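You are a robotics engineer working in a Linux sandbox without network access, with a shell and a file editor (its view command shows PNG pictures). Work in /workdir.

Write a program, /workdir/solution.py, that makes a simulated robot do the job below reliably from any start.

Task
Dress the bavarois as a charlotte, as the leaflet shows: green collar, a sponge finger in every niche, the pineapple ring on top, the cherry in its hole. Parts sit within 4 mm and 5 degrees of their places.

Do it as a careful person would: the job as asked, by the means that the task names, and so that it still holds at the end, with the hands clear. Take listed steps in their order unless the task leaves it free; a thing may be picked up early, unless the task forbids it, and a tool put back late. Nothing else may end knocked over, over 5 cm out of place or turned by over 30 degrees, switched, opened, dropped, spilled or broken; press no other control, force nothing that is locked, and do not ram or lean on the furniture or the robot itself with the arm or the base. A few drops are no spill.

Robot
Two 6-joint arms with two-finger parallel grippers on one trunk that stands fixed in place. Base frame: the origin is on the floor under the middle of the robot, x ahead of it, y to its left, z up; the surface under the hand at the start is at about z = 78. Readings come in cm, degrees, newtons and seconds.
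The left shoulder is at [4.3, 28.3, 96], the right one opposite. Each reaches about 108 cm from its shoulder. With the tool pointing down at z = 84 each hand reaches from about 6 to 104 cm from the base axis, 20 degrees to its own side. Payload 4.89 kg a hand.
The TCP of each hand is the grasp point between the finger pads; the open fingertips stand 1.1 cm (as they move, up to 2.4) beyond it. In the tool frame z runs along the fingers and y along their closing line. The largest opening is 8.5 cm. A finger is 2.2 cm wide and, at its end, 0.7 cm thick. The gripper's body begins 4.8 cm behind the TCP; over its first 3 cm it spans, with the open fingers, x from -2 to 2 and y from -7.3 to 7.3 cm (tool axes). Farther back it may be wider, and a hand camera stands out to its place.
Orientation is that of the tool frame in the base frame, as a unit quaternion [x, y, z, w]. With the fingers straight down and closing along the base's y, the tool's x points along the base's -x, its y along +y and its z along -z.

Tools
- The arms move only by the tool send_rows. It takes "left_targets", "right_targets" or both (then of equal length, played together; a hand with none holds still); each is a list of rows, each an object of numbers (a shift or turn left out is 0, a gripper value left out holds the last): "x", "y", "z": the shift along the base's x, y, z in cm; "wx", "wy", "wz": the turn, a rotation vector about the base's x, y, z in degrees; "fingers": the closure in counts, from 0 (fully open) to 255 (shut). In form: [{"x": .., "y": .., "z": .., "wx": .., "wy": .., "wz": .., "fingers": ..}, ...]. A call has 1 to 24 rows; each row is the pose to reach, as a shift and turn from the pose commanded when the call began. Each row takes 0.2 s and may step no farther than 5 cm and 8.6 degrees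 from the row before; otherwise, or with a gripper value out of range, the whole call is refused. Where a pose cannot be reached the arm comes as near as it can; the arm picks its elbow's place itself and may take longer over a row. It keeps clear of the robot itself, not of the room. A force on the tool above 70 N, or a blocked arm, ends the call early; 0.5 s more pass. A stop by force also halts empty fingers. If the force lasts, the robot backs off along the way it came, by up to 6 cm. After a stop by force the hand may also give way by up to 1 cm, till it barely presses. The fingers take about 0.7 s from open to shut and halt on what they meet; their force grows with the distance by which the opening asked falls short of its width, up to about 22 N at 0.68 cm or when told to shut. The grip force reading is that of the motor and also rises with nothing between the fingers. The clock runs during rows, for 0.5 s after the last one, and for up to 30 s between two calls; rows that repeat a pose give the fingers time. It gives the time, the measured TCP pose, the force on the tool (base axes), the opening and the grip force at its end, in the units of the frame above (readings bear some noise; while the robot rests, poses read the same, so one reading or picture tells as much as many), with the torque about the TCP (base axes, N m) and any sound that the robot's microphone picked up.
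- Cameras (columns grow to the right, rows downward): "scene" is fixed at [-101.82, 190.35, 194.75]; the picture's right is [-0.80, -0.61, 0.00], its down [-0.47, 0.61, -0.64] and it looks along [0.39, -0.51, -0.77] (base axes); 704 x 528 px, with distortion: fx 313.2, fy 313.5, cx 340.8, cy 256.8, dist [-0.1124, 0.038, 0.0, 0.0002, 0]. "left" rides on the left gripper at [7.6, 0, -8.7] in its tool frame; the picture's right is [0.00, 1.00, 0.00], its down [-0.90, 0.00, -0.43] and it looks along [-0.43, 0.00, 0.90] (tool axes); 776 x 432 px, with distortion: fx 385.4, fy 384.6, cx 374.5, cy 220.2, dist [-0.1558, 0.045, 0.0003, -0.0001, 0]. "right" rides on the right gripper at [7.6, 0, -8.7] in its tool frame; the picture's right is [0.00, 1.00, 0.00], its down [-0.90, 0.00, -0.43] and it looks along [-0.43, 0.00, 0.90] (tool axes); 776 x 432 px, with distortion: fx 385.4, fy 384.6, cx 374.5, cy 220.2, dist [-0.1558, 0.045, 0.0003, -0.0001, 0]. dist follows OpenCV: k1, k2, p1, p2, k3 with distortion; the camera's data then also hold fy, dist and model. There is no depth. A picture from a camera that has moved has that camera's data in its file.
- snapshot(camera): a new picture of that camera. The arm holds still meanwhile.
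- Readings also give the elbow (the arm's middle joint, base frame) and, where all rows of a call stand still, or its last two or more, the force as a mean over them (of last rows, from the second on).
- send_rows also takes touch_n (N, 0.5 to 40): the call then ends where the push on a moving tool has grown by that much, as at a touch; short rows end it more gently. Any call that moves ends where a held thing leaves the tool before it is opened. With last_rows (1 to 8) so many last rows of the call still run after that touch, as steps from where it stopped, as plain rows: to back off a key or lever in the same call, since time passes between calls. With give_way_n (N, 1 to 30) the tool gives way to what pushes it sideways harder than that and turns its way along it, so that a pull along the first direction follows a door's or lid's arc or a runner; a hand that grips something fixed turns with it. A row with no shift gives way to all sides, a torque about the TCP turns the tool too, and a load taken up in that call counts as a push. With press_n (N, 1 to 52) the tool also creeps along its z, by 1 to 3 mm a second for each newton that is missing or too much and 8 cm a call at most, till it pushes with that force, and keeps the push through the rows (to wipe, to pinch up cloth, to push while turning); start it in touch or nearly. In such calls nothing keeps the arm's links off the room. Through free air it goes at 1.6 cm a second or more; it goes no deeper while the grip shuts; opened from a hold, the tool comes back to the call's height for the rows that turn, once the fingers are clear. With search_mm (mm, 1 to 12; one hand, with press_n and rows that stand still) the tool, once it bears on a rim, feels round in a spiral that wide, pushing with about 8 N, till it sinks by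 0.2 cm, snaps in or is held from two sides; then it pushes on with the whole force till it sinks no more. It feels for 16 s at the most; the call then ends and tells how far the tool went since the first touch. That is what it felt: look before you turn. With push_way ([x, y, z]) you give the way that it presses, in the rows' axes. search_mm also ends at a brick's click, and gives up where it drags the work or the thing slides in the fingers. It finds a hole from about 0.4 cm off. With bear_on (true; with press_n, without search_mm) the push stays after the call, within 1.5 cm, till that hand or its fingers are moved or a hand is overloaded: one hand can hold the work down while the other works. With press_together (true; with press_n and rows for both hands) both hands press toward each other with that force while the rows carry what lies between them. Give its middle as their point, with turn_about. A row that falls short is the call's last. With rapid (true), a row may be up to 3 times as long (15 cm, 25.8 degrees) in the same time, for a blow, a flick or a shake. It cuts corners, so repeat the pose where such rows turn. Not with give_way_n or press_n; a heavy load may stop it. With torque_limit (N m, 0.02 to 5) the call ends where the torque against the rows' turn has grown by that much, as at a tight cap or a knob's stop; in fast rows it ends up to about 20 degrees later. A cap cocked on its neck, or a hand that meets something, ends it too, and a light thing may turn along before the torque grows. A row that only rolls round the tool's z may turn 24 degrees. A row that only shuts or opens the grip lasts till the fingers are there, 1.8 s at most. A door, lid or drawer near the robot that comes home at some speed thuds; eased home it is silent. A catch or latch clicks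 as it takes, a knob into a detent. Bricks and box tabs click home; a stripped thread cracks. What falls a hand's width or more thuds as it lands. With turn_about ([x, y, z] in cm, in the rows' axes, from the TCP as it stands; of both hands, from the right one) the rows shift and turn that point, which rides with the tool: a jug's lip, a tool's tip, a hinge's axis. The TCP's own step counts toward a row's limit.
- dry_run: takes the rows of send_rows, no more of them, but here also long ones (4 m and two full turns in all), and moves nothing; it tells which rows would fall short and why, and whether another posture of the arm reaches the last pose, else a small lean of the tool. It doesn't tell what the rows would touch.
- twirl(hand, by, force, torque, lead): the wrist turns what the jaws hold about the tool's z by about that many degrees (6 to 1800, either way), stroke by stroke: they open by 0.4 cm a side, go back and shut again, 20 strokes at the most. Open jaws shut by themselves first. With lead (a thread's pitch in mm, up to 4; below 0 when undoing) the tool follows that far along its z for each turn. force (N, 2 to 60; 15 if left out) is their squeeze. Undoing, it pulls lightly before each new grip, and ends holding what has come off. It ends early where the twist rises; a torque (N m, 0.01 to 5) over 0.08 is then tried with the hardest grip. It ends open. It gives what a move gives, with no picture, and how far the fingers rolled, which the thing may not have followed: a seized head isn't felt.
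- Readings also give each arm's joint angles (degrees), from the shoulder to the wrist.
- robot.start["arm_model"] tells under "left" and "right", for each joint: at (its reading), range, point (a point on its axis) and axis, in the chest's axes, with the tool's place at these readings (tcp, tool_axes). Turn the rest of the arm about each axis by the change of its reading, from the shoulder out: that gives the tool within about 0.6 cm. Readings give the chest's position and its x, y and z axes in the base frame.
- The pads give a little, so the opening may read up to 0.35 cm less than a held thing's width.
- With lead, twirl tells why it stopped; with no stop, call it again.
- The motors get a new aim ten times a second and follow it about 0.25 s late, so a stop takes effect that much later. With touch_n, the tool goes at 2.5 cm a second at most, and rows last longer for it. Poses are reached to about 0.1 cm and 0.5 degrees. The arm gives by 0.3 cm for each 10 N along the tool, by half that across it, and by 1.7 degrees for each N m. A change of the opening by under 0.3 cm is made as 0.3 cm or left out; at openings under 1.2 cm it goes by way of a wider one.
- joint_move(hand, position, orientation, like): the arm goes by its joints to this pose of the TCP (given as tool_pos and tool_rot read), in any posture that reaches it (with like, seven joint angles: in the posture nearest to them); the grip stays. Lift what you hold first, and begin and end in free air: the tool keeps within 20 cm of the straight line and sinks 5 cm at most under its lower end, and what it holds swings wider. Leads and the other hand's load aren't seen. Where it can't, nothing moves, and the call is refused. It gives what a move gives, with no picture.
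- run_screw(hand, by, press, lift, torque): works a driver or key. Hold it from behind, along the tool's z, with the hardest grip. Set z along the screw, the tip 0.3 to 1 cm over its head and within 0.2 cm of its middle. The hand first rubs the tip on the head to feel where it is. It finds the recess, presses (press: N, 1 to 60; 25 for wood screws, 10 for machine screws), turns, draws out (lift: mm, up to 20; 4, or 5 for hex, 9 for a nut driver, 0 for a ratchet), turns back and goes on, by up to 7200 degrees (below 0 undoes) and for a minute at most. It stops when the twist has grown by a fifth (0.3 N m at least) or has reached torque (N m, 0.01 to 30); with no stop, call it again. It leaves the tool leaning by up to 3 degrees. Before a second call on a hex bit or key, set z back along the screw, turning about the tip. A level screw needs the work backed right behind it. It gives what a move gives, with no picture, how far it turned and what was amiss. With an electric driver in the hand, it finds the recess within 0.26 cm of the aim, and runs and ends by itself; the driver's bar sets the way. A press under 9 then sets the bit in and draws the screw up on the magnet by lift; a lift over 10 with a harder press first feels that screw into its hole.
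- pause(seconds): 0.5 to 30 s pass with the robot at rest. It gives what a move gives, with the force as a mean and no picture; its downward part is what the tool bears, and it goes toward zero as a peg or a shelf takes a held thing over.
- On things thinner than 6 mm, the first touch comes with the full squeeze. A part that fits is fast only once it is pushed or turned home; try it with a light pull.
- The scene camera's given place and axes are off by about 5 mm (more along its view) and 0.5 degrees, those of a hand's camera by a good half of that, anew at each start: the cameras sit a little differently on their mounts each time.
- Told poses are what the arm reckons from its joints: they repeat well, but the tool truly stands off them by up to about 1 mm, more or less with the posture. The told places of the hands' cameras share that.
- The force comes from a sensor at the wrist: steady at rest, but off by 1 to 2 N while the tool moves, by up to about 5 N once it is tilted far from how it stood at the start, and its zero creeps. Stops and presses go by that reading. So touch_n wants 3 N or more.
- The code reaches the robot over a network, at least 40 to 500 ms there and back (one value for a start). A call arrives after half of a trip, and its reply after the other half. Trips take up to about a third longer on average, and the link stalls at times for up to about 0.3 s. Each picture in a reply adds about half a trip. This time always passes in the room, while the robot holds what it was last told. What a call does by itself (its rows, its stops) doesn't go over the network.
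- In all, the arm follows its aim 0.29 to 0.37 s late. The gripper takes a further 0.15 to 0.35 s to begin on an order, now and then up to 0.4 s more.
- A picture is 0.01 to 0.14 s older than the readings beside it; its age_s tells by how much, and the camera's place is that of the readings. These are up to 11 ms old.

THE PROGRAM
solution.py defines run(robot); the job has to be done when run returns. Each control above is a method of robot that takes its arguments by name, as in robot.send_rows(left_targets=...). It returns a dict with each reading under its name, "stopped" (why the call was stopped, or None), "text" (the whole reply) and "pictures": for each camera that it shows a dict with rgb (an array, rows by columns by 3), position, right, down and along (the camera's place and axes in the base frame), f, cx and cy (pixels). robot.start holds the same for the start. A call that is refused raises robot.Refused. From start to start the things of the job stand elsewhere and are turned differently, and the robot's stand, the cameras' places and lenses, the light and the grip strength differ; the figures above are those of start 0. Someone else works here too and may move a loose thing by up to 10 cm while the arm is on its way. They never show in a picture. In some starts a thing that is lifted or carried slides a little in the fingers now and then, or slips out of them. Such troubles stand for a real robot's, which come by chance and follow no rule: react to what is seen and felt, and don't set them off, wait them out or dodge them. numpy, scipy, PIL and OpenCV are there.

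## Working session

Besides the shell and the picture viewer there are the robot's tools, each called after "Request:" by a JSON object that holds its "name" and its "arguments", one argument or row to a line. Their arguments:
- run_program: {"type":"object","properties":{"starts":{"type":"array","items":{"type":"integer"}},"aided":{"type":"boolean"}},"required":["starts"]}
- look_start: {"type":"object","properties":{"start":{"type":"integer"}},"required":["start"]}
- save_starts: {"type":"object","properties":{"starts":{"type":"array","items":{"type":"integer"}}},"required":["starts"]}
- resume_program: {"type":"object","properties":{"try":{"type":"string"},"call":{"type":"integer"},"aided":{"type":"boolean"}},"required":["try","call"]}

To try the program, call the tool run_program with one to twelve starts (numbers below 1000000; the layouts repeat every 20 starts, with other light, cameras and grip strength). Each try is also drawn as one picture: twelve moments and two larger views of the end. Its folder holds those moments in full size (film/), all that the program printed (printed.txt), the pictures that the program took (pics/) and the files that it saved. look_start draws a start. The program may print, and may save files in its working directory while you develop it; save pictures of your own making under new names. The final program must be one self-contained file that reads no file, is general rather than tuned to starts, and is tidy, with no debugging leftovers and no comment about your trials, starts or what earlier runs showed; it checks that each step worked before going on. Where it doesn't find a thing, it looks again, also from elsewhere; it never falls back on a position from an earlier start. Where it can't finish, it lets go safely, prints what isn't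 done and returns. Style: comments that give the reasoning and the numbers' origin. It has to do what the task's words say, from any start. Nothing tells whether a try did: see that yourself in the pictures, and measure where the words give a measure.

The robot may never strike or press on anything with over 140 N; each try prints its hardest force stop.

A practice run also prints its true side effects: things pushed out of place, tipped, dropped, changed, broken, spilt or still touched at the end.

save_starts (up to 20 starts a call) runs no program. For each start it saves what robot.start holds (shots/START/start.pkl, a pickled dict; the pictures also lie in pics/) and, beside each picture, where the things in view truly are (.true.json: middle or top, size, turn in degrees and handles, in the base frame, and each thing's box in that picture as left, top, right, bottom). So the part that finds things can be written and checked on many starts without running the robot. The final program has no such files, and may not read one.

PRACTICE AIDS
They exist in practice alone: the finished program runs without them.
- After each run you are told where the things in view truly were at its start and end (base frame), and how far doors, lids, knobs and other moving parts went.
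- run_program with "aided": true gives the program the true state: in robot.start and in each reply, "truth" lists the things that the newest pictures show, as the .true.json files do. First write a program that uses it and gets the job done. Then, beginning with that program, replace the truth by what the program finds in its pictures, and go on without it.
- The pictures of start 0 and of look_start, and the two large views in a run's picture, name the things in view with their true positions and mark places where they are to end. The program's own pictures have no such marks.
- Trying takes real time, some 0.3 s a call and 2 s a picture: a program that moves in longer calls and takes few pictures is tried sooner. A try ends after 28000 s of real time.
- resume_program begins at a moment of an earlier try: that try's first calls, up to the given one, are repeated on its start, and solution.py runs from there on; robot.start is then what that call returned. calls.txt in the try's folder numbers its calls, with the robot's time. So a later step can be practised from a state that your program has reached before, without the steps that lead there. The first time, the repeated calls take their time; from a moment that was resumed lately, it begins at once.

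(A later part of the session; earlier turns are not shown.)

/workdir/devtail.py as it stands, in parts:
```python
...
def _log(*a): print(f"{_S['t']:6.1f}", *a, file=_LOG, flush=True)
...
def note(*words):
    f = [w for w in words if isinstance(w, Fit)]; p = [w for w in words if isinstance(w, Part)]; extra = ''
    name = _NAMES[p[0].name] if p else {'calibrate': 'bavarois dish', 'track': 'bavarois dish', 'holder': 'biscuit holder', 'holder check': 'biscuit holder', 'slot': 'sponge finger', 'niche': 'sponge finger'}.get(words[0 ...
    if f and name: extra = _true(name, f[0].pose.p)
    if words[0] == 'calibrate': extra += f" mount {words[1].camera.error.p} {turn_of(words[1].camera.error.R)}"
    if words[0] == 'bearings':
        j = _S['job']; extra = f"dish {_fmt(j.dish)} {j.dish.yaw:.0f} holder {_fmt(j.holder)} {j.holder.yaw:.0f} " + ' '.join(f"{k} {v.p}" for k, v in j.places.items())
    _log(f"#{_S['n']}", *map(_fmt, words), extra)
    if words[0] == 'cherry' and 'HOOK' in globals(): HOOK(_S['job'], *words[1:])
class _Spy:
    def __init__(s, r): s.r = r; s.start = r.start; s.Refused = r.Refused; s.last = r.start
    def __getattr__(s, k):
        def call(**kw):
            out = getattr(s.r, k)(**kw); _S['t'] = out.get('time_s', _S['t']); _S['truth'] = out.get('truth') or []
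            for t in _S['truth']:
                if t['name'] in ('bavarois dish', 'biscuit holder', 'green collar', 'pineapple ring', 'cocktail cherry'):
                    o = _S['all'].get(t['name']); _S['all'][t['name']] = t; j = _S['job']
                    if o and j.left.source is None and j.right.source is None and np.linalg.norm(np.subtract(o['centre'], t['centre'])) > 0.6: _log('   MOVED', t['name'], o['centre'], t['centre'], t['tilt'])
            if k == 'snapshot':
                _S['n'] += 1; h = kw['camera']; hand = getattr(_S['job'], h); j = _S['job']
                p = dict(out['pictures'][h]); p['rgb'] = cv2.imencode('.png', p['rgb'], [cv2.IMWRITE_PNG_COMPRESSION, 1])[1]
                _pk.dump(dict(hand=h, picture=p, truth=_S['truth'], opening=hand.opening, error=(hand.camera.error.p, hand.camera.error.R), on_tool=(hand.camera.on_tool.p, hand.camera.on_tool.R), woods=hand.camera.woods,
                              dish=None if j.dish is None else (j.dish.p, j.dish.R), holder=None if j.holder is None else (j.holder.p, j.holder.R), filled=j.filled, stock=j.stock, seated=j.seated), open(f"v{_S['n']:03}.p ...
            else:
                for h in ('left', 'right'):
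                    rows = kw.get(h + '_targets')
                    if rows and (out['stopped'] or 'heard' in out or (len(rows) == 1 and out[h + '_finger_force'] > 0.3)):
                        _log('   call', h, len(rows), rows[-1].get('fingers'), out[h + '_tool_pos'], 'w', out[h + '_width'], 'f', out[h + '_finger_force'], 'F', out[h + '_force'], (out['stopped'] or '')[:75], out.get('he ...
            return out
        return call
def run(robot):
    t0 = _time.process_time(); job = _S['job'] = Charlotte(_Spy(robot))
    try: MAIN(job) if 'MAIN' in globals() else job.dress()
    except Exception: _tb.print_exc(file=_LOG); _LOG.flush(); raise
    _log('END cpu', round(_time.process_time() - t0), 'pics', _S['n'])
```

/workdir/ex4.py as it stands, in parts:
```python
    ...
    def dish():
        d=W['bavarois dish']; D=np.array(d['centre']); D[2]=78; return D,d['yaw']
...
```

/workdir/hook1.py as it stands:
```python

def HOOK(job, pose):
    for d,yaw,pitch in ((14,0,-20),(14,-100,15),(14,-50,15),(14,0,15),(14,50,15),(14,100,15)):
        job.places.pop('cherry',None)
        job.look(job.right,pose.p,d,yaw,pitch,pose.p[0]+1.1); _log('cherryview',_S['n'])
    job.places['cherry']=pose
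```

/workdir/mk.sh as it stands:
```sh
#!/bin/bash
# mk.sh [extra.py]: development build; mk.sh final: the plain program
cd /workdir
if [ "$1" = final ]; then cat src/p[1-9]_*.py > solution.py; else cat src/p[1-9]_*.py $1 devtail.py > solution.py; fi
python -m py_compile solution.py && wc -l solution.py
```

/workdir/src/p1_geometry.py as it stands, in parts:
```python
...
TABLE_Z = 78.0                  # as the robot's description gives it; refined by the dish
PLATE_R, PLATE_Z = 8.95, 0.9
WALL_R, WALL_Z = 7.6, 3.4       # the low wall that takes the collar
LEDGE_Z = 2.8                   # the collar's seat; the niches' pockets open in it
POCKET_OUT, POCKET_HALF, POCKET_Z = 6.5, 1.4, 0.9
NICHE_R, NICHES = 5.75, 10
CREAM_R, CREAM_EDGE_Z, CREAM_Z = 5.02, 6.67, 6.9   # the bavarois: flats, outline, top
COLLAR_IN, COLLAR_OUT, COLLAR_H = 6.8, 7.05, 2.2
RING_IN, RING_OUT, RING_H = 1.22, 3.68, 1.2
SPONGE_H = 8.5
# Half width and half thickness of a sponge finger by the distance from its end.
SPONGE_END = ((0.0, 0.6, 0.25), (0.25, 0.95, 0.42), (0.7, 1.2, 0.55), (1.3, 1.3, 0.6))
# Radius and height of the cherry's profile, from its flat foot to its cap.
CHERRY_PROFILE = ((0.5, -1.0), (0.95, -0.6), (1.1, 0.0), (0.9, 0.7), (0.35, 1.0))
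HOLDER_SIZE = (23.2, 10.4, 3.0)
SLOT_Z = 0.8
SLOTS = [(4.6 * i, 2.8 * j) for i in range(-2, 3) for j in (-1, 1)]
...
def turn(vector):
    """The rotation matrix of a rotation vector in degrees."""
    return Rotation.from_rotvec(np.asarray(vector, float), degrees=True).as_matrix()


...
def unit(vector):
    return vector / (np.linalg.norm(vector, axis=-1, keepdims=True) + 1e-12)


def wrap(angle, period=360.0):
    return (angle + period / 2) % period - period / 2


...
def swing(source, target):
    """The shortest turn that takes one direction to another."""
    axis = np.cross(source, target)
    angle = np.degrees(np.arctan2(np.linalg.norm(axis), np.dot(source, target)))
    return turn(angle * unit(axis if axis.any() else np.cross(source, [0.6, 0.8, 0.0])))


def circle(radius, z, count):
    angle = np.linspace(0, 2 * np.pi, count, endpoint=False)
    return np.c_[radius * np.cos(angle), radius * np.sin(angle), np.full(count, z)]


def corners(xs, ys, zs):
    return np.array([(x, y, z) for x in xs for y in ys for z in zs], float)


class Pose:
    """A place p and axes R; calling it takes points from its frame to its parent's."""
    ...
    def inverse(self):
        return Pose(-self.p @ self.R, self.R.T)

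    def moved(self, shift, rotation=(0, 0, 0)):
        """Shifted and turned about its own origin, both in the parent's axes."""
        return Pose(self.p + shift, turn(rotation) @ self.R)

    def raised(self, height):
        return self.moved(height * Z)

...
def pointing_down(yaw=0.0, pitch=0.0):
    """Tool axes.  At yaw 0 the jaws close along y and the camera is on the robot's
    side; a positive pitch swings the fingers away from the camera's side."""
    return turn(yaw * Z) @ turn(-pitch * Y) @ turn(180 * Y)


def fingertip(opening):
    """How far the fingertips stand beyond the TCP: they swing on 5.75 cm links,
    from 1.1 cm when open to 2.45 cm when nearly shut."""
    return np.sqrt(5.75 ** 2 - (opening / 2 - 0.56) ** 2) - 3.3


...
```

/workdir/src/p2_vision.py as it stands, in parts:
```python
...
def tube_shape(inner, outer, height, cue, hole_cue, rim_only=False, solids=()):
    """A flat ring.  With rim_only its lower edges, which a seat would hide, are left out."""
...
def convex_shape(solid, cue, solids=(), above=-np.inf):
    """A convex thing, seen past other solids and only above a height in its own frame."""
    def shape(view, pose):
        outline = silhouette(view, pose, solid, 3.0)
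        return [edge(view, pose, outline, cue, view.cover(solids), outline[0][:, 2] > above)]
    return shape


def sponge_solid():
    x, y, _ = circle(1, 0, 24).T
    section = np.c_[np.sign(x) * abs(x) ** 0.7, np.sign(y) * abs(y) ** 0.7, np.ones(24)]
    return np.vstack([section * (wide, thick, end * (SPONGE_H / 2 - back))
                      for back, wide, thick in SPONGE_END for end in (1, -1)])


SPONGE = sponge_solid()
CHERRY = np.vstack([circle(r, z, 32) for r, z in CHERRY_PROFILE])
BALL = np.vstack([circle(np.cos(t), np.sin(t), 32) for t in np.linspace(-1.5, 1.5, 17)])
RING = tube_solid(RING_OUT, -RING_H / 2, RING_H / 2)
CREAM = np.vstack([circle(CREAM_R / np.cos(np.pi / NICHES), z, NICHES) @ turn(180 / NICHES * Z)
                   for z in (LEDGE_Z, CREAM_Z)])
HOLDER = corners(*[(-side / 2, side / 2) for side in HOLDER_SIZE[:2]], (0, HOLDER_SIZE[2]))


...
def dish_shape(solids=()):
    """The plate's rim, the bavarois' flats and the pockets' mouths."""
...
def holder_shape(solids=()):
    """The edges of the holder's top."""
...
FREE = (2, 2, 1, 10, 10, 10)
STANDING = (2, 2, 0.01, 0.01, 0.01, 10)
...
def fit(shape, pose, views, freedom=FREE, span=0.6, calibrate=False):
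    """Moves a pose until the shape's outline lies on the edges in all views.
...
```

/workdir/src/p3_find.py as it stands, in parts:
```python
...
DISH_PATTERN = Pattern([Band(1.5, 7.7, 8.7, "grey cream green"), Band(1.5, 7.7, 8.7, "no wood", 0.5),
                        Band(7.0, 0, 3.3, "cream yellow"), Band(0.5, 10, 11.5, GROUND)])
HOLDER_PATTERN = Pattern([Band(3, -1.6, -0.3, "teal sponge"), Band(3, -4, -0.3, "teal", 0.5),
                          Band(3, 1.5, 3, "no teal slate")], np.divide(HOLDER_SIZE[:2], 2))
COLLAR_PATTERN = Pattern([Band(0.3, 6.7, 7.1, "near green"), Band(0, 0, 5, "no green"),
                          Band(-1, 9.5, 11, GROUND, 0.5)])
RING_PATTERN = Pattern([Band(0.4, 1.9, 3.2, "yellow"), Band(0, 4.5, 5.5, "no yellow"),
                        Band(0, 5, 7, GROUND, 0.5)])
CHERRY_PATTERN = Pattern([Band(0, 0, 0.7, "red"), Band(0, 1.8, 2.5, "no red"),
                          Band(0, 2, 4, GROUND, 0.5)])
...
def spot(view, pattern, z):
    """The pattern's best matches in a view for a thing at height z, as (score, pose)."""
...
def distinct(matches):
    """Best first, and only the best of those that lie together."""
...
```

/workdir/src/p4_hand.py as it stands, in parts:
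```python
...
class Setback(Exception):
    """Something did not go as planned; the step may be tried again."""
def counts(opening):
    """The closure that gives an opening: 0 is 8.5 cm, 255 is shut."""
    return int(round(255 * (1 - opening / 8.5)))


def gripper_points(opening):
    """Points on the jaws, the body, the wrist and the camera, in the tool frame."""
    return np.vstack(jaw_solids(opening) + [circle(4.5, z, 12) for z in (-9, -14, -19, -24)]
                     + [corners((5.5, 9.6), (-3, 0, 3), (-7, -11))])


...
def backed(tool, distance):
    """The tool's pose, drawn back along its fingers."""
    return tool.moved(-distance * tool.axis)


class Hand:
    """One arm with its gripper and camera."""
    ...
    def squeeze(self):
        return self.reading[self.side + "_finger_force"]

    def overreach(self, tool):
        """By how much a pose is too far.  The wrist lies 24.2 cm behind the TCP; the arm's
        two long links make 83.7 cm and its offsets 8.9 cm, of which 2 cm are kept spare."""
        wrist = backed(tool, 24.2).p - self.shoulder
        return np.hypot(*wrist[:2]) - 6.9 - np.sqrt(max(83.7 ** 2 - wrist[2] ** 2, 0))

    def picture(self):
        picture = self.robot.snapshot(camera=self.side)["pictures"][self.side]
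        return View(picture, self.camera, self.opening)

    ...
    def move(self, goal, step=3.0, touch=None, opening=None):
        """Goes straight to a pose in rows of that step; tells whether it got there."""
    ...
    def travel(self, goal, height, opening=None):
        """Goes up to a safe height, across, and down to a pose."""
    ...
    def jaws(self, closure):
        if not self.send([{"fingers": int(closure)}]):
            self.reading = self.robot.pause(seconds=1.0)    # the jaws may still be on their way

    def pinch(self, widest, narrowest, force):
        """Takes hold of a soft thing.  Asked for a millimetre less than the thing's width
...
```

View /workdir/a.png

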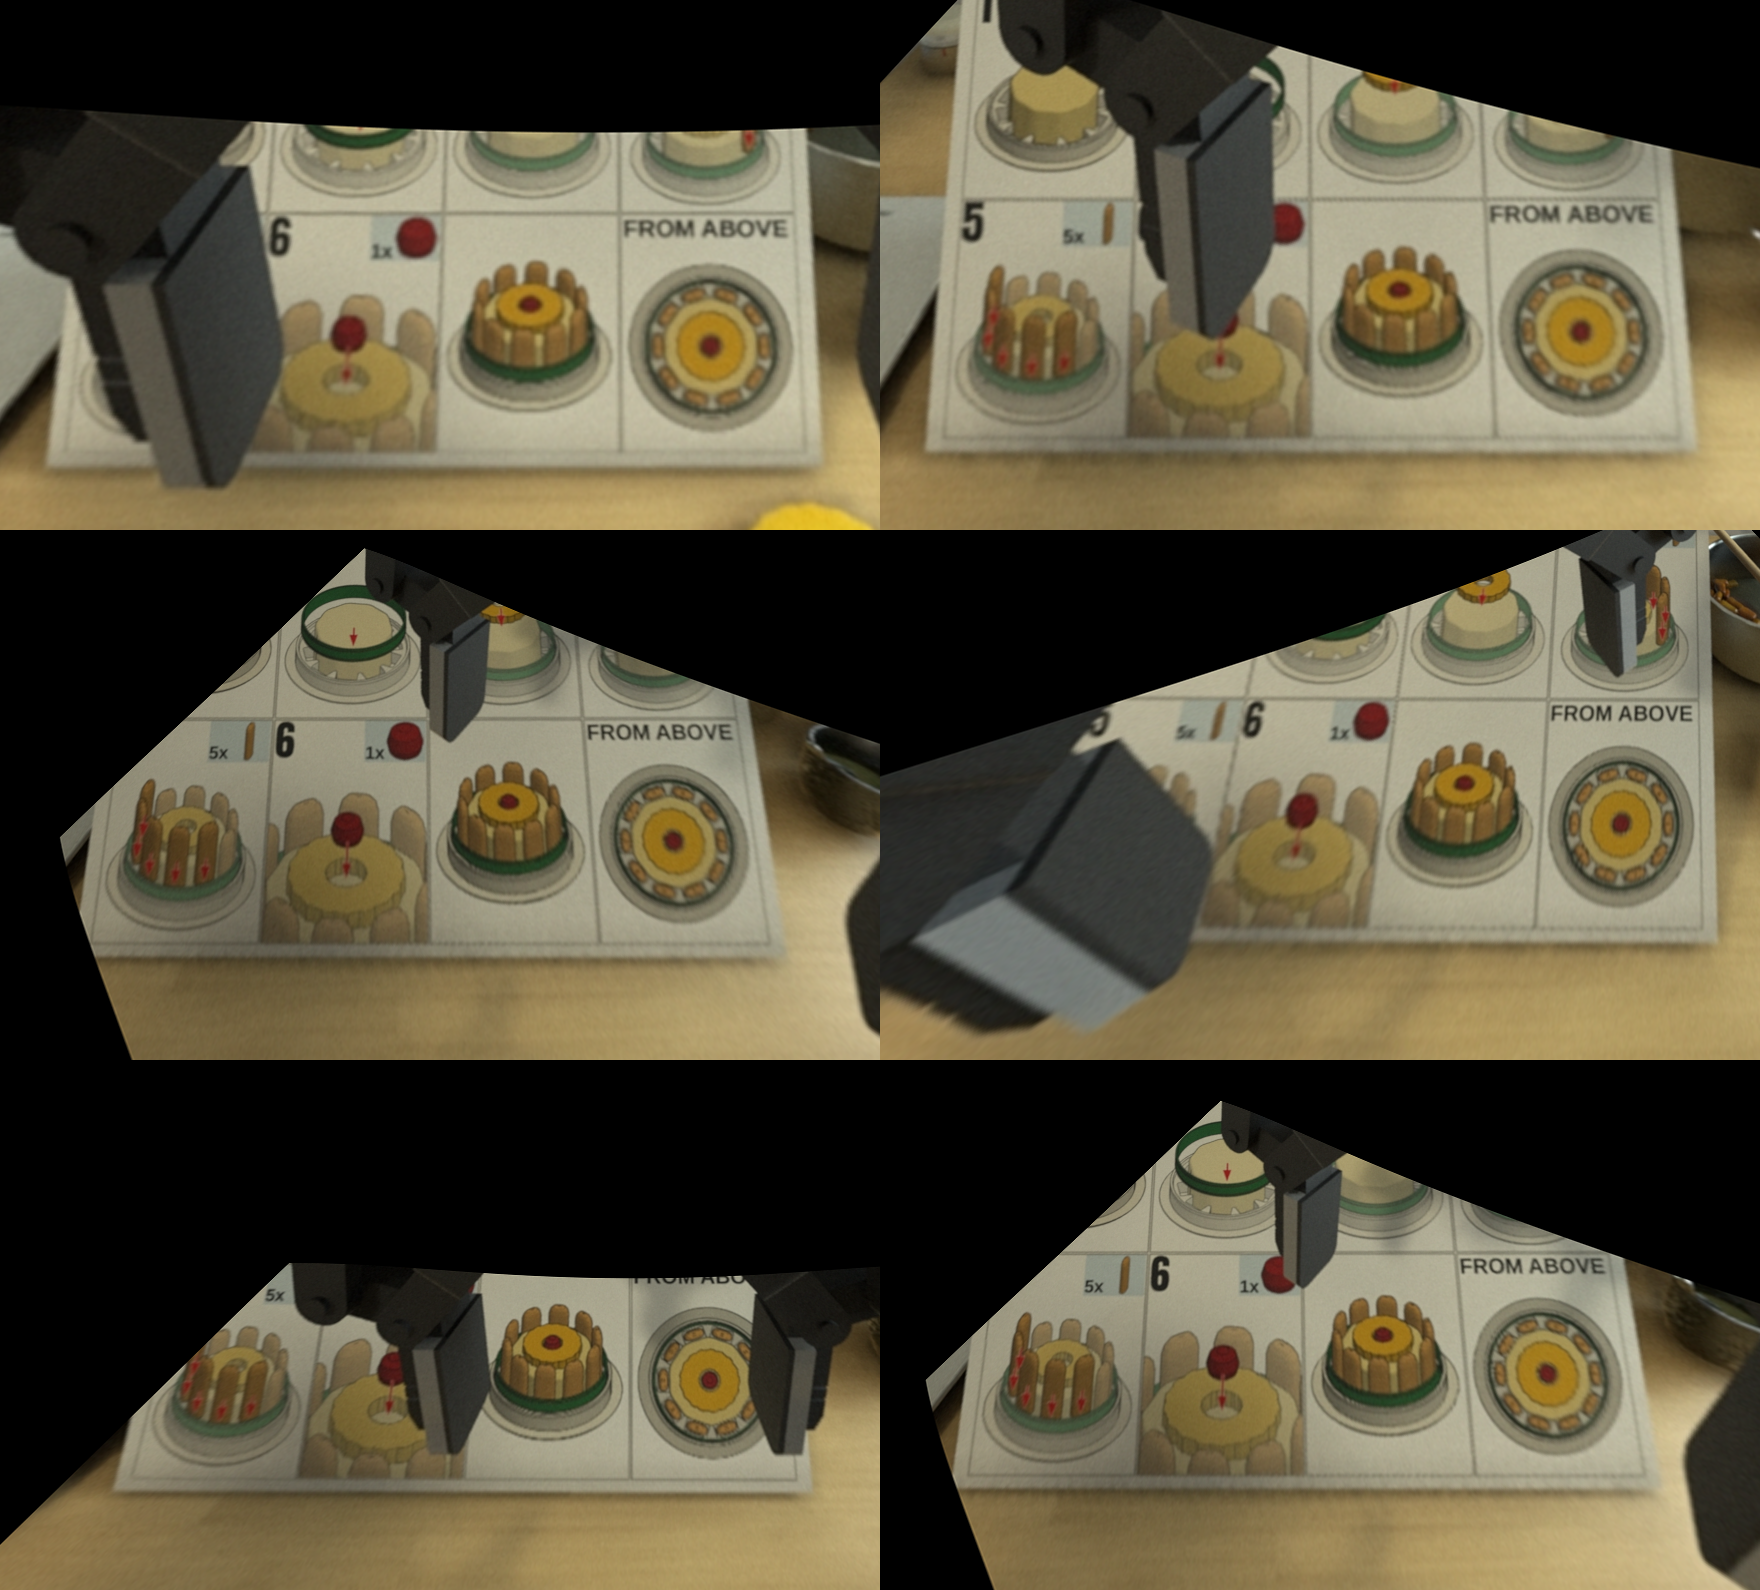

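```bash
cd /workdir && python - <<'E'
def sub(f,pairs):
    s=open(f).read()
    for a,b in pairs:
        assert s.count(a)==1,(f,a,s.count(a))
        s=s.replace(a,b)
    open(f,'w').write(s)
sub('src/p1_geometry.py',[('''SPONGE_H = 8.5
# Half width and half thickness of a sponge finger by the distance from its end.
SPONGE_END = ((0.0, 0.6, 0.25), (0.25, 0.95, 0.42), (0.7, 1.2, 0.55), (1.3, 1.3, 0.6))
''','''SPONGE_W, SPONGE_T, SPONGE_H = 2.6, 1.2, 8.5
SPONGE_DOME = 1.4               # a sponge finger's top is round, its foot cut flat
''')])
s=open('src/p2_vision.py').read()
a=s.index('def sponge_solid'); b=s.index('SPONGE = sponge_solid')
s=s[:a]+'''def sponge_solid():
    """Its section lies between an ellipse and a box."""
    x, y, _ = circle(1, 0, 24).T
    section = np.c_[np.sign(x) * abs(x) ** 0.6 * SPONGE_W / 2,
                    np.sign(y) * abs(y) ** 0.6 * SPONGE_T / 2, np.ones(24)]
    dome = [section * (np.cos(t), np.cos(t), SPONGE_H / 2 - SPONGE_DOME * (1 - np.sin(t)))
            for t in np.linspace(0, 1.45, 7)]
    return np.vstack(dome + [section * (1, 1, -SPONGE_H / 2)])


'''+s[b:]
s=s.replace("HOLDER = corners(*[(-side / 2, side / 2) for side in HOLDER_SIZE[:2]], (0, HOLDER_SIZE[2]))\n","")
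open('src/p2_vision.py','w').write(s)
E
cat > src/p5_job.py <<'E'
# ----------------------------------------------------------------------------
# The job
# ----------------------------------------------------------------------------
# size: radius and half height.  gape: the opening on the way down.  pinch: the range of
# openings in which the jaws meet it, and a force that holds it; None for a full squeeze.
# bite: how far the fingertips reach below its middle.  play: how far it may shift and
# turn in the jaws.  solid: what it hides of the dish.
Part = namedtuple("Part", "name pattern shape size gape pinch bite play solid")
COLLAR_PART = Part("collar", COLLAR_PATTERN,
                   tube_shape(COLLAR_IN, COLLAR_OUT, COLLAR_H, "green", "green"),
                   (COLLAR_OUT, COLLAR_H / 2), 1.4, None, 0.3, (0.3, 0.3, 0.4, 4, 4, 4), None)
RING_PART = Part("pineapple ring", RING_PATTERN,
                 tube_shape(RING_IN, RING_OUT, RING_H, "yellow", "lit yellow"),
                 (RING_OUT, RING_H / 2), 8.5, (7.27, 6.9, 1.5), 0.3, (0.2, 0.2, 0.2, 3, 3, 3), RING)
CHERRY_PART = Part("cherry", CHERRY_PATTERN, convex_shape(BALL, "red"),
                   (1.1, 1.0), 3.6, (2.13, 1.8, 0.8), 0.55, (0.1, 0.1, 0.2, 0.01, 0.01, 0.01), BALL)
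SPONGE_PART = Part("sponge finger", None, convex_shape(SPONGE, "sponge"),
                   (1.3, SPONGE_H / 2), 2.4, (1.13, 0.97, 1.5), 1.9 - SPONGE_H / 2,
                   (0.15, 0.15, 0.1, 0.5, 0.5, 0.1), SPONGE)
LOOSE = (COLLAR_PART, RING_PART, CHERRY_PART)

TALLEST = POCKET_Z + SPONGE_H      # sponge fingers, in the dish or the holder
LEAFLET_SLOPE = 0.36               # its face leans back by 9.6 cm over its 26.5 cm
LEAFLET_H = 26.5
PARKING = {"left": (38, 40, 105), "right": (38, -44, 105)}
# Poses from which the cameras cover the table between them, the fingertips above the
# leaflet.  The left hand stays near the robot, as a fridge stands at the table's left end.
SURVEY = [("left", (46, 14, 114), 8), ("right", (42, -10, 112), 0), ("right", (64, -10, 112), 0),
          ("right", (64, -45, 112), 0), ("right", (42, -45, 112), 0)]
SHIFTING = (1, 1, 0.01, 0.01, 0.01, 0.01)
# A pocket leaves a sponge finger 0.1 cm each way.  Where its foot catches on the edge, it is
# tried by these steps aside: first along its width, which the camera judges least well.
SIDESTEPS = [(0, 0), (0.15, 0), (-0.15, 0), (0, 0.15), (0, -0.15), (0.3, 0), (-0.3, 0),
             (0.2, 0.15), (-0.2, 0.15), (0.2, -0.15), (-0.2, -0.15)]


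def gap(first, second):
    """The level distance between two poses."""
    return float(np.linalg.norm((first.p - second.p)[:2]))


def note(*words):
    pass


class Charlotte:
    def __init__(self, robot):
        self.left, self.right = Hand(robot, "left"), Hand(robot, "right")
        self.dish = self.holder = None
        self.places = {}           # where the loose parts were last seen, by name
        self.seated = set()        # the loose parts that are in their places, by name
        self.filled = set()        # the niches with a sponge finger
        self.stock = set()         # the holder's slots with one
        self.holder_seen_by = None

    # ---- where things are, and are to be ----

    @property
    def table(self):
        return TABLE_Z if self.dish is None else self.dish.p[2]

    def seat(self, part):
        return self.dish.raised(part.size[1] + (LEDGE_Z if part is COLLAR_PART else CREAM_Z))

    def niche(self, k):
        """The pose of a sponge finger in a niche: its width lies along the bavarois,
        and its y points inward."""
        return (self.dish @ Pose(R=turn(360 / NICHES * k * Z))
                @ Pose((NICHE_R, 0, POCKET_Z + SPONGE_H / 2), turn(90 * Z)))

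    def slot(self, k):
        return self.holder @ Pose((*SLOTS[k], SLOT_Z + SPONGE_H / 2))

    def dressing(self, but=None):
        """The solids that stand in the dish so far."""
        ring = [self.seat(RING_PART)(RING)] if RING_PART.name in self.seated else []
        return ring + [self.niche(k)(SPONGE) for k in self.filled if k != but]

    def clearance(self, tool, opening, part=None, behind=-np.inf):
        """How far the hand stays from all known things but the part it is after.
        The leaflet stands behind the dish, and behind any part that lies farther back."""
        points = tool(gripper_points(opening))
        posts = [(self.dish.p, PLATE_R, PLATE_Z), (self.dish.p, WALL_R, WALL_Z),
                 (self.dish.p, CREAM_R, CREAM_Z)]
        posts += [(self.niche(k).p, SPONGE_W / 2, TALLEST) for k in self.filled]
        posts += [(self.holder((x, 0, 0)), 6.0, TALLEST) for x in (-7, -3.5, 0, 3.5, 7)]
        for each in LOOSE:
            pose = self.seat(each) if each.name in self.seated else self.places.get(each.name)
            if each is not part and pose is not None:
                posts.append((pose.p, each.size[0], pose.p[2] - self.table + each.size[1] + 0.5))
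        height = points[:, 2] - self.table
        gaps = [np.maximum(np.linalg.norm((points - middle)[:, :2], axis=1) - radius, height - top)
                for middle, radius, top in posts]
        foot = max(self.dish.p[0] + PLATE_R, behind)
        gaps.append(np.maximum(foot + LEAFLET_SLOPE * height - points[:, 0], height - LEAFLET_H))
        return float(np.min(gaps))

    # ---- moving and looking ----

    def safe_height(self, hand):
        """The TCP's height at which the fingertips (2.5 cm lower) pass over all things with
        1 cm to spare; a sponge finger hangs 7 cm lower still."""
        return self.table + TALLEST + (3.5 if hand.source is None else 10.5)

    def park(self, hand):
        hand.travel(Pose(PARKING[hand.side], pointing_down()), self.safe_height(hand))

    def go(self, hand, goal, opening=None):
        """Takes an empty hand to a pose, with the other one out of its way."""
        self.park(self.left if hand is self.right else self.right)
        if hand.overreach(goal) > 0.5 or not hand.travel(goal, self.safe_height(hand), opening):
            raise Setback(f"the {hand.side} hand did not get to {np.round(goal.p)}")

    def viewpoint(self, hand, target, distance, yaw, pitch):
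        """The tool's pose that aims the camera at a point, drawn in to where the arm reaches."""
        eye = Pose(R=pointing_down(yaw, pitch)) @ hand.camera.on_tool
        tool = Pose(target - distance * eye.axis - eye.p, pointing_down(yaw, pitch))
        while max(hand.overreach(tool), hand.overreach(tool.raised(4))) > 0:
            tool = tool.moved(0.5 * unit((hand.shoulder - tool.p) * (1, 1, 0)))
        return tool

    def look(self, hand, target, distance, yaw=0, pitch=0, behind=-np.inf):
        """A picture of a point; from farther off where the hand would have no room."""
        tool = self.viewpoint(hand, target, distance, yaw, pitch)
        while self.clearance(tool, 8.5, behind=behind) < 1.5:
            distance += 1.5
            tool = self.viewpoint(hand, target, distance, yaw, pitch)
        self.go(hand, tool, 8.5)
        return hand.picture()

    def survey(self, attempt):
        """Pictures of the whole table; each attempt takes them from other places."""
        shift, yaw = [((0, 0, 0), 0), ((-3, -9, 2), 25), ((2, 6, 0), -25)][attempt % 3]
        views = []
        for side, place, pitch in SURVEY:
            hand = getattr(self, side)
            self.go(hand, Pose(np.add(place, shift), pointing_down(yaw, pitch)), 8.5)
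            views.append(hand.picture())
        return views

    # ---- dish and holder ----

    def best_standing(self, views, pattern, shape, yaws):
        """The match of a pattern in these views that the shape's outline bears out best."""
        matches = sorted(((score, pose, view) for view in views
                          for score, pose in spot(view, pattern, self.table)[:3]),
                         key=lambda match: -match[0])[:6]
        fits = [fit(shape(pose), pose.moved(0, yaw * Z), [view], STANDING, 1.2)
                for _, pose, view in matches for yaw in yaws]
        fits = [each for each in fits if each.support > 0.6 and each.count > 40]
        return max(fits, key=lambda each: each.support * each.count ** 0.25).pose if fits else None

    def find_dish(self, views):
        """Takes the dish's pose from these views, and keeps the niches' numbering."""
        def shape(pose):
            return dish_shape([solid + pose.p - self.dish.p for solid in self.dressing()])

        pose = self.best_standing(views, DISH_PATTERN, shape, (0, 12, 24))
        if pose is not None:
            before = -90 if self.dish is None else self.dish.yaw
            self.dish = Pose(pose.p, turn((before + wrap(pose.yaw - before, 360 / NICHES)) * Z))
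        return pose is not None

    def find_holder(self, views):
        def shape(pose):
            return holder_shape([(pose @ Pose((*xy, SLOT_Z + SPONGE_H / 2)))(SPONGE) for xy in SLOTS])

        pose = self.best_standing(views, HOLDER_PATTERN, shape, (0,))
        if pose is not None:
            self.holder = Pose(pose.p, turn((wrap(pose.yaw + 90, 180) - 90) * Z))
        return pose is not None

    def get_bearings(self):
        """Finds everything roughly."""
        for attempt in range(3):
            views = self.survey(attempt)
            if self.find_dish(views) and self.find_holder(views):
                for part in LOOSE:
                    self.places.update({part.name: pose for pose in self.leads(part, views)[:1]})
                note("bearings")
                return
        raise Setback("the dish or the holder is not to be seen")

    def calibrate(self, hand):
        """Finds the camera's error on its mount: seen from all round, the dish has to stay put.
        The dish's pose then is the one that this arm's own readings give it."""
        target = self.dish.raised(3).p
        views = [self.look(hand, target, *way) for way in (
            (24, -90, 0), (27, -45, -15), (21, 0, 15), (27, 45, -15), (24, 90, 0), (22, 0, -5))]
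        hand.camera.error = Pose()
        self.find_dish(views[-1:])
        result = fit(dish_shape(), self.dish, views, (2, 2, 0.01, 0.01, 0.01, 10), 1.0, True)
        note("calibrate", hand, result)
        if result.support < 0.7:
            raise Setback("the pictures of the dish do not agree")
        self.dish = result.pose

    def track_dish(self, views, solids=()):
        """Measures the dish again, as it slides at a light push; tells whether it was there."""
        result = fit(dish_shape(self.dressing() + list(solids)), self.dish, views,
                     (0.5, 0.5, 0.001, 0.001, 0.001, 0.7))
        note("track", views, result)
        if result.support < 0.5 or result.count < 25:
            return False
        self.dish = result.pose
        return True

    def view_dish(self, hand, yaws):
        """Pictures of the dish from some sides, and its pose from them."""
        for attempt in range(4):
            views = [self.look(hand, self.dish.raised(5).p, 22, yaw, -5) for yaw in yaws]
            if self.track_dish(views):
                return views
            if not self.find_dish(views[-1:]):
                self.find_dish(self.survey(attempt))
        raise Setback("the dish is not to be found")

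    def view_holder(self, hand):
        """Measures the holder with this hand's camera and sees which slots hold a finger."""
        for attempt in range(4):
            # The fingers are seen best against the holder: from above, and from its right.
            views = [self.look(hand, self.holder.raised(3).p, 29, yaw, -15) for yaw in (0, 60)]
            if self.find_holder(views):
                sponges = [self.slot(k)(SPONGE) for k in range(len(SLOTS))]
                result = fit(holder_shape(sponges), self.holder, views, STANDING)
                note("holder", hand, result)
                if result.support > 0.6:
                    self.holder, self.holder_seen_by = result.pose, hand
                    self.stock = {k for k in range(len(SLOTS)) if self.in_slot(k, views) is not None}
                    return
            else:
                self.find_holder(self.survey(attempt))
        raise Setback("the holder is not to be found")

    def in_slot(self, k, views):
        """The pose of the finger that stands in a slot, or None."""
        others = [self.slot(j)(SPONGE) for j in (self.stock if len(views) == 1 else ()) if j != k]
        shape = convex_shape(SPONGE, "sponge", others, HOLDER_SIZE[2] - SLOT_Z - SPONGE_H / 2 + 0.4)
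        result = fit(shape, self.slot(k), views, (0.05, 0.05, 0.02, 1, 1, 1), 0.4)
        note("slot", k, result)
        return result.pose if result.support > 0.3 else None

    # ---- loose parts ----

    def leads(self, part, views, z=None):
        """Where a part may lie by these views, the likeliest place first."""
        if z is None:
            z = self.table + 0.5 + part.size[1]        # between bare table and the 1 cm board
        return [pose for _, pose in distinct([match for view in views
                                              for match in spot(view, part.pattern, z)])]

    def measure(self, part, guess):
        """The pose of a part that lies within 12 cm of a guess, or None."""
        distance = 15 + 1.2 * part.size[0]
        for _ in range(3):                         # it may be moved between the pictures
            first = self.look(self.right, guess.p, 27, 0, -10)
            near = [pose for pose in self.leads(part, [first], guess.p[2]) if gap(pose, guess) < 12]
            if not near:
                return None
            guess = fit(part.shape, near[0], [first], FREE, 1.0).pose
            views = [self.look(self.right, guess.p, distance, yaw) for yaw in (-40, 40)]
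            result = fit(part.shape, guess, views, FREE, 1.0)
            note("measure", part, result)
            if result.support > 0.5:
                # What seems to hang in the air behind the dish is a picture on the leaflet.
                real = (result.pose.p[2] < self.table + 3.2
                        or result.pose.p[0] < self.dish.p[0] + PLATE_R)
                return result.pose if real else None
        return None

    def locate(self, part):
        """Measures a part where it was last seen, else wherever the table shows it."""
        guesses = [self.places[part.name]] if part.name in self.places else []
        for attempt in range(4):
            for guess in guesses:
                self.places[part.name] = guess
                pose = self.measure(part, guess)
                if pose is not None:
                    self.places[part.name] = pose
                    return pose
                del self.places[part.name]
            if attempt < 3:
                guesses = self.leads(part, self.survey(attempt))[:3]
        raise Setback(f"the {part.name} is not to be found")

    # ---- taking and setting down ----

    def grasp(self, part, pose, yaw):
        """The tool's pose for taking a part: along its axis, the collar by its wall."""
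        axes = swing(Z, Z if part is CHERRY_PART else pose.axis) @ pointing_down(yaw)
        aside = (COLLAR_IN + COLLAR_OUT) / 2 if part is COLLAR_PART else 0
        width = part.pinch[0] if part.pinch else 0.3
        return Pose(pose.p, axes) @ Pose((0, -aside, part.bite - fingertip(width)))

    def roomiest(self, part, pose, yaws):
        """Of the grasps at these yaws, the first with 1.5 cm of room, else the roomiest."""
        def room(tool):
            return min(1.5, self.clearance(tool, part.gape, part, pose.p[0] + part.size[0]))
        return max((self.grasp(part, pose, yaw) for yaw in yaws), key=room)

    def take(self, hand, part, pose, tool, check):
        """Takes a part that was seen at a pose, and gives that pose in the tool frame.
        check(view) tells whether it is still there; it is asked before the jaws go down
        round the part, and again before they close."""
        self.go(hand, backed(tool, 4.5), part.gape)
        if not check(hand.picture()):
            raise Setback(f"the {part.name} is no longer where it was")
        if not hand.move(tool, 0.4, touch=4):
            raise Setback(f"the jaws met something on their way to the {part.name}")
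        if part is not SPONGE_PART and not check(hand.picture()):
            raise Setback(f"the {part.name} is not between the jaws")
        if part.pinch is None:
            hand.jaws(255)
        if not (hand.pinch(*part.pinch) if part.pinch else hand.opening > 0.1):
            raise Setback(f"the jaws did not get hold of the {part.name}")
        hand.source = tool
        note("took", hand, part)
        return tool.inverse() @ pose

    def take_loose(self, part, pose, yaws):
        def check(view):
            result = fit(part.shape, pose, [view], SHIFTING)
            note("check", part, result, gap(result.pose, pose))
            return result.support > 0.4 and gap(result.pose, pose) < 0.3
        return self.take(self.right, part, pose, self.roomiest(part, pose, yaws), check)

    def in_hand(self, hand, part, held, view):
        """Measures how a part now sits in the jaws, in which it may have sagged or slid down.
        A slide has to show clearly to be believed."""
        results = [(fit(part.shape, (view.tool @ held).raised(-slide), [view], part.play), slide)
                   for slide in (0, 0.4, 0.8, 1.2)]
        result = max(results, key=lambda each: each[0].support - 0.15 * each[1])[0]
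        note("in hand", hand, part, result, held, view.tool.inverse() @ result.pose,
             [round(each[0].support, 2) for each in results])
        if result.support < 0.35:
            raise Setback(f"the {part.name} is not in the jaws")
        return view.tool.inverse() @ result.pose

    def carry(self, hand, part, held, goal):
        """Carries a part to a pose of the tool.  A light grip may be taken for a loss,
        so a stop on the way is followed by a look."""
        for _ in range(3):
            if hand.travel(goal, self.safe_height(hand)):
                return
            self.in_hand(hand, part, held, hand.picture())
        raise Setback(f"the {part.name} could not be carried to its place")

    def placing(self, part, held, seat, yaw):
        """The tool's pose that has a held part upright at a seat."""
        axes = pointing_down(yaw)
        if part is not CHERRY_PART:
            axes = swing(axes @ held.axis, Z) @ axes
        return Pose(seat.p - axes @ held.p, axes)

    def sight_dish(self, hand, part, held, view):
        """Measures the dish past a held part; tells whether it has stayed where it was."""
        before = self.dish
        if self.track_dish([view], [] if part.solid is None else [(view.tool @ held)(part.solid)]):
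            return gap(before, self.dish) < 0.5
        self.find_dish([view])
        return False

    def bring(self, hand, part, held, placing, hover):
        """Brings a part over its seat, and gives its pose in the tool frame as seen there.
        placing(held) is the tool's pose at the seat, by the dish's present pose."""
        for _ in range(3):
            self.carry(hand, part, held, placing(held).raised(hover))
            view = hand.picture()
            held = self.in_hand(hand, part, held, view)
            if self.sight_dish(hand, part, held, view):
                return held
        raise Setback("the dish is not where it was")

    def approach(self, hand, tool):
        """Lines up at the present height, then comes down to a pose short of the seat."""
        if not (hand.move(Pose((*tool.p[:2], hand.aim.p[2]), tool.R), 1.0)
                and hand.move(tool, 1.0, touch=4)):
            raise Setback("something is in the way above the seat")

    def lower(self, hand, tool, clear, sidesteps=((0, 0),)):
        """Lowers what the hand holds by touch, from a height at which it is still clear."""
        for sidestep in sidesteps:
            goal = tool @ Pose((*sidestep, 0))
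            hand.move(goal.raised(clear), 0.5)
            hand.move(goal, 0.2, touch=3)
            note("lowered", hand, sidestep, hand.pose.p - goal.p)
            if hand.pose.p[2] < goal.p[2] + 0.7:
                return
        raise Setback("the part does not go down to its seat")

    def release(self, hand, opening, rise=6.0):
        hand.jaws(counts(opening))
        hand.source = None
        hand.move(hand.aim.raised(rise), 1.5)

    def let_go(self, hand):
        """Frees a hand after a setback: what it still holds goes back to where it came from."""
        hand.reading = hand.robot.pause(seconds=1.0)
        if hand.source is not None and hand.squeeze > 0.4 and hand.opening > 0.1:
            if hand.travel(hand.source.raised(3), self.safe_height(hand)):
                try:
                    self.lower(hand, hand.source, 3, SIDESTEPS)
                except Setback as setback:
                    print(f"Putting back: {setback}")
        if hand.source is not None:
            hand.jaws(counts(min(max(hand.opening + 0.7, 1.3), 8.5)))
            hand.source = None
        hand.move(Pose((*hand.aim.p[:2], max(hand.aim.p[2], self.safe_height(hand))), hand.aim.R), 1.5)

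    # ---- the steps ----

    def inspect(self, part, shape, freedom):
        """Looks at a part on the dish; gives its pose as seen from its seat."""
        self.seated.add(part.name)
        views = self.view_dish(self.right, (-45, 45))
        self.seated.remove(part.name)
        self.places[part.name] = self.seat(part)
        result = fit(shape, self.seat(part), views, freedom, 0.8)
        note("inspect", part, result, self.seat(part).inverse() @ result.pose)
        if result.support < 0.4:
            raise Setback(f"the {part.name} is not at its place")
        return self.seat(part).inverse() @ result.pose

    def set_collar(self):
        part, hand = COLLAR_PART, self.right

        def yaw():      # the inner jaw has room only in front of one of the bavarois' flats
            return wrap(self.dish.yaw + 90, 360 / NICHES)

        def placing(held):
            return self.placing(part, held, self.seat(part), yaw())

        held = self.take_loose(part, self.locate(part), [yaw() + 36 * k for k in (0, -1, 1, -2, 2)])
        tool = placing(self.bring(hand, part, held, placing, 7))
        self.approach(hand, tool.raised(1.5))
        self.lower(hand, tool, 1.5)
        self.release(hand, 1.25)
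        shape = tube_shape(COLLAR_IN, COLLAR_OUT, COLLAR_H, "green", "green", True, [self.dish(CREAM)])
        error = self.inspect(part, shape, (1, 1, 0.5, 3, 3, 3))
        # Caught on the wall, it would stand 0.6 cm higher at one side.
        if gap(error, Pose()) > 0.25 or error(circle(COLLAR_OUT, 0, 36))[:, 2].max() > 0.25:
            raise Setback("the collar is not on its ledge")
        self.seated.add(part.name)

    def set_ring(self):
        part, hand = RING_PART, self.right

        def placing(held):
            return self.placing(part, held, self.seat(part), 0)

        held = self.take_loose(part, self.locate(part), (0, -20, 20, -45, 45, -70, 70, 90))
        tool = placing(self.bring(hand, part, held, placing, 4))
        self.approach(hand, tool.raised(1.2))
        self.lower(hand, tool, 1.2)
        self.release(hand, 8.3)
        if gap(self.inspect(part, part.shape, SHIFTING), Pose()) > 0.25:
            raise Setback("the ring is not in the middle")
        self.seated.add(part.name)

    def take_sponge(self, hand, yaw):
        """Takes a finger from the holder, with the wrist turned about as it will be at this yaw."""
        if self.holder_seen_by is not hand:
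            self.view_holder(hand)
        if not self.stock:
            raise Setback("the holder is empty")
        # The right hand reaches only the nearer slots, so the left begins with the others.
        slot = (min if hand is self.right else max)(
            self.stock, key=lambda k: self.right.overreach(self.slot(k)))
        pose = self.slot(slot)
        tool = self.grasp(SPONGE_PART, pose, pose.yaw if yaw < 0 else pose.yaw + 180)

        def check(view):
            sponges = [self.slot(k)(SPONGE) for k in self.stock]
            result = fit(holder_shape(sponges), self.holder, [view], (0.2, 0.2, 0.01, 0.01, 0.01, 0.5))
            note("holder check", result, gap(result.pose, self.holder))
            return (result.support > 0.5 and gap(result.pose, self.holder) < 0.25
                    and self.in_slot(slot, [view]) is not None)

        held = self.take(hand, SPONGE_PART, pose, tool, check)
        self.stock.remove(slot)
        hand.move(tool.raised(3), 1.0)
        return held

    def set_sponge(self, k):
        part, yaw = SPONGE_PART, wrap(self.niche(k).yaw, 180)
        hover = self.grasp(part, self.niche(k), yaw).raised(10)
        hand = self.left if self.left.overreach(hover) < 0 else self.right

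        def placing(held, outward=0.0):
            seat = self.niche(k) @ Pose((0, -outward, 0))
            return self.placing(part, held, seat, yaw + wrap(seat.yaw - yaw, 180))

        try:
            held = self.take_sponge(hand, yaw)
        finally:
            self.holder_seen_by = None             # after a setback it is looked at afresh
        clear = LEDGE_Z - POCKET_Z + 0.5
        for _ in range(3):
            held = self.bring(hand, part, held, placing, 9.8)
            # Midway between bavarois and collar, the foot comes down to just above its pocket.
            # From there the camera's small errors tell least, as foot and pocket share them.
            self.approach(hand, placing(held, 0.15).raised(clear))
            if self.sight_dish(hand, part, held, hand.picture()):
                break
        else:
            raise Setback("the dish is not where it was")
        self.lower(hand, placing(held), clear, SIDESTEPS)
        self.release(hand, 1.7, 9.0)
        self.filled.add(k)
        view = hand.picture()
        self.track_dish([view])
        if self.in_niche(k, [view]) is None:
            self.filled.remove(k)
            raise Setback("the sponge finger does not stand in its niche")
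        self.holder_seen_by = hand

    def in_niche(self, k, views):
        shape = convex_shape(SPONGE, "sponge", self.dressing(k), 0)
        result = fit(shape, self.niche(k), views, (0.1, 0.1, 0.1, 2, 2, 1), 0.5)
        note("niche", k, result, self.niche(k).inverse() @ result.pose)
        return result.pose if result.support > 0.25 else None

    def set_cherry(self):
        part, hand = CHERRY_PART, self.right

        def placing(held):
            return self.placing(part, held, self.seat(part), 0)

        pose = self.locate(part)
        note("cherry", pose)
        held = self.take_loose(part, pose, (0, -20, 20, -45, 45, -70, 70, 90))
        tool = placing(self.bring(hand, part, held, placing, 6))
        floor = self.seat(RING_PART).p[2] + RING_H / 2 + fingertip(2.1) + 0.1
        tool = Pose((*tool.p[:2], floor), tool.R)
        self.approach(hand, tool.raised(1.5))
        self.lower(hand, tool, 1.5)
        self.release(hand, 2.6)
        error = self.inspect(part, part.shape, (0.5, 0.5, 0.5, 0.01, 0.01, 0.01))
        if gap(error, Pose()) > 0.4 or error.p[2] > 0.3:
            raise Setback("the cherry is not in its hole")
        self.seated.add(part.name)

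    def attempt(self, name, step, *arguments, tries=5):
        """Does a step, again after a setback; tells whether it got done."""
        for _ in range(tries):
            try:
                step(*arguments)
                return True
            except Setback as setback:
                print(f"{name}: {setback}")
                note("setback", name, setback)
                for hand in (self.left, self.right):
                    self.let_go(hand)
        print(f"Not done: {name}.")
        return False

    def dress(self):
        if not (self.attempt("finding the kit", self.get_bearings, tries=1)
                and all(self.attempt(f"calibrating the {hand.side} camera", self.calibrate, hand)
                        for hand in (self.left, self.right))):
            return
        self.attempt("collar", self.set_collar)
        self.attempt("pineapple ring", self.set_ring)
        for k in range(NICHES):
            self.attempt(f"sponge finger {k + 1}", self.set_sponge, k, tries=3)
        self.attempt("cherry", self.set_cherry)
        for hand in (self.left, self.right):
            self.park(hand)


def run(robot):
    Charlotte(robot).dress()
E
python - <<'E'
s=open('/workdir/devtail.py').read()
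s=s.replace("    _log(f\"#{_S['n']}\", *map(_fmt, words), extra)\n","    _log(f\"#{_S['n']}\", *map(_fmt, words), extra)\n    if words[0] == 'setback':\n        _S['sb'] = _S.get('sb', 0) + 1\n        if _S['sb'] > globals().get('MAXSB', 4): raise _Quit()\n")
s=s.replace("class _Spy:","class _Quit(Exception): pass\nclass _Spy:")
s=s.replace("    except Exception:","    except _Quit: print('dev quit')\n    except Exception:")
open('/workdir/devtail.py','w').write(s)
E
./mk.sh hook1.py; rm -rf runs/010_start22/pics
```

```text
1294 solution.py
```

Request:
{"name": "run_program", "arguments": {
  "starts": [23,34],
  "aided": true
}}

```text
start 23: the program ran to its end; ended at 376 s after 212 calls; force stops 0; side effects: charlotte collar is still touched; picture: runs/011_start23/film.png
truly, at the start (base frame, cm): bavarois dish middle [71.3, 0.2, 81.4], turned -90.0 degrees; sponge finger middle [66.7, 31.7, 83.0], turned -90.0 degrees; sponge finger middle [66.7, 27.1, 83.0], turned -90.0 degrees; sponge finger middle [66.7, 22.5, 83.0], turned -90.0 degrees; sponge finger middle [66.7, 17.9, 83.0], turned -90.0 degrees; sponge finger middle [66.7, 13.3, 83.0], turned -90.0 degrees; sponge finger middle [72.3, 31.7, 83.0], turned -90.0 degrees; sponge finger middle [72.3, 27.1, 83.0], turned -90.0 degrees; sponge finger middle [72.3, 22.5, 83.0], turned -90.0 degrees; sponge finger middle [72.3, 17.9, 83.0], turned -90.0 degrees; sponge finger middle [72.3, 13.3, 83.0], turned -90.0 degrees; green collar middle [74.1, -40.5, 80.0], turned -7.0 degrees; pineapple ring middle [78.4, -21.9, 79.6], turned -77.0 degrees; cocktail cherry middle [58.0, -20.4, 79.0], turned -102.0 degrees; garnish board middle [70.6, -27.3, 78.5], turned -84.0 degrees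; biscuit holder middle [69.5, 22.5, 79.5], turned -90.0 degrees
truly, at the end (base frame, cm): bavarois dish middle [71.2, 0.2, 81.4], turned -90.0 degrees; sponge finger middle [66.7, 31.7, 83.0], turned -90.0 degrees; sponge finger middle [66.7, 27.1, 83.0], turned -90.0 degrees; sponge finger middle [66.7, 22.5, 83.0], turned -90.0 degrees; sponge finger middle [66.7, 17.9, 83.0], turned -90.0 degrees; sponge finger middle [66.7, 13.3, 83.0], turned -90.0 degrees; sponge finger middle [72.3, 31.7, 83.0], turned -90.0 degrees; sponge finger middle [72.3, 27.1, 83.0], turned -90.0 degrees; sponge finger middle [72.3, 22.5, 83.0], turned -90.0 degrees; sponge finger middle [72.3, 17.9, 83.0], turned -90.0 degrees; sponge finger middle [72.3, 13.3, 83.0], turned -90.0 degrees; green collar middle [71.0, -0.2, 82.9], turned -7.0 degrees; pineapple ring middle [78.4, -21.9, 79.6], turned -77.0 degrees; cocktail cherry middle [58.0, -20.4, 79.0], turned -102.0 degrees; garnish board middle [70.6, -27.3, 78.5], turned -84.0 degrees; leaflet middle [95.5, -1.5, 91.3], turned -90.0 degrees
truly, parts that move: blender speed dial turns from 0 (shut) to 135 (open) degrees: 0 at the start, 0 to 0 on the way, 0 at the end; pulse button slides from 0 (shut) to 3 (open) mm: -0 at the start, -0 to -0 on the way, -0 at the end
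collar: the part does not go down to its seat
collar: the part does not go down to its seat
collar: the part does not go down to its seat
collar: the part does not go down to its seat
collar: the part does not go down to its seat
dev quit

start 34: the program ran to its end; ended at 835 s after 439 calls; force stops 0; side effects: none; picture: runs/011_start34/film.png
truly, at the start (base frame, cm): bavarois dish middle [65.9, -12.5, 81.4], turned -92.0 degrees; sponge finger middle [61.8, 23.1, 83.0], turned -91.0 degrees; sponge finger middle [61.7, 18.5, 83.0], turned -91.0 degrees; sponge finger middle [61.6, 13.9, 83.0], turned -91.0 degrees; sponge finger middle [61.5, 9.3, 83.0], turned -91.0 degrees; sponge finger middle [61.3, 4.7, 83.0], turned -91.0 degrees; sponge finger middle [67.4, 23.0, 83.0], turned -91.0 degrees; sponge finger middle [67.3, 18.4, 83.0], turned -91.0 degrees; sponge finger middle [67.2, 13.8, 83.0], turned -91.0 degrees; sponge finger middle [67.1, 9.2, 83.0], turned -91.0 degrees; sponge finger middle [66.9, 4.6, 83.0], turned -91.0 degrees; green collar middle [69.1, -43.5, 80.1], turned 166.0 degrees; pineapple ring middle [66.3, -29.1, 79.6], turned -84.0 degrees; cocktail cherry middle [51.8, -36.0, 79.0], turned 71.0 degrees; biscuit holder middle [64.4, 13.9, 79.5], turned -91.0 degrees; garnish board middle [63.7, -38.2, 78.5], turned -84.0 degrees
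truly, at the end (base frame, cm): bavarois dish middle [65.9, -12.5, 81.4], turned -92.0 degrees; sponge finger middle [71.5, -10.8, 83.1], turned -74.0 degrees; sponge finger middle [66.1, -6.8, 83.1], turned -1.0 degrees; sponge finger middle [60.6, -10.5, 83.1], turned -110.0 degrees; sponge finger middle [62.4, -17.1, 83.1], turned -38.0 degrees; sponge finger middle [69.2, -17.3, 83.1], turned -145.0 degrees; sponge finger middle [65.8, -18.4, 83.1], turned -2.0 degrees; sponge finger middle [71.4, -14.4, 83.1], turned -110.0 degrees; sponge finger middle [69.6, -7.9, 83.1], turned -37.0 degrees; sponge finger middle [62.7, -7.8, 83.1], turned -146.0 degrees; sponge finger middle [60.4, -14.1, 83.1], turned -74.0 degrees; green collar middle [65.9, -12.6, 81.9], turned 166.0 degrees; pineapple ring middle [65.9, -12.6, 85.5], turned -83.0 degrees; cocktail cherry middle [66.0, -12.6, 85.9], turned 74.0 degrees; garnish board middle [63.7, -38.2, 78.5], turned -84.0 degrees
truly, parts that move: kitchen scale tare button slides from 0 (shut) to 2 (open) mm: -0 at the start, -0 to -0 on the way, -0 at the end
collar: the part does not go down to its seat
```

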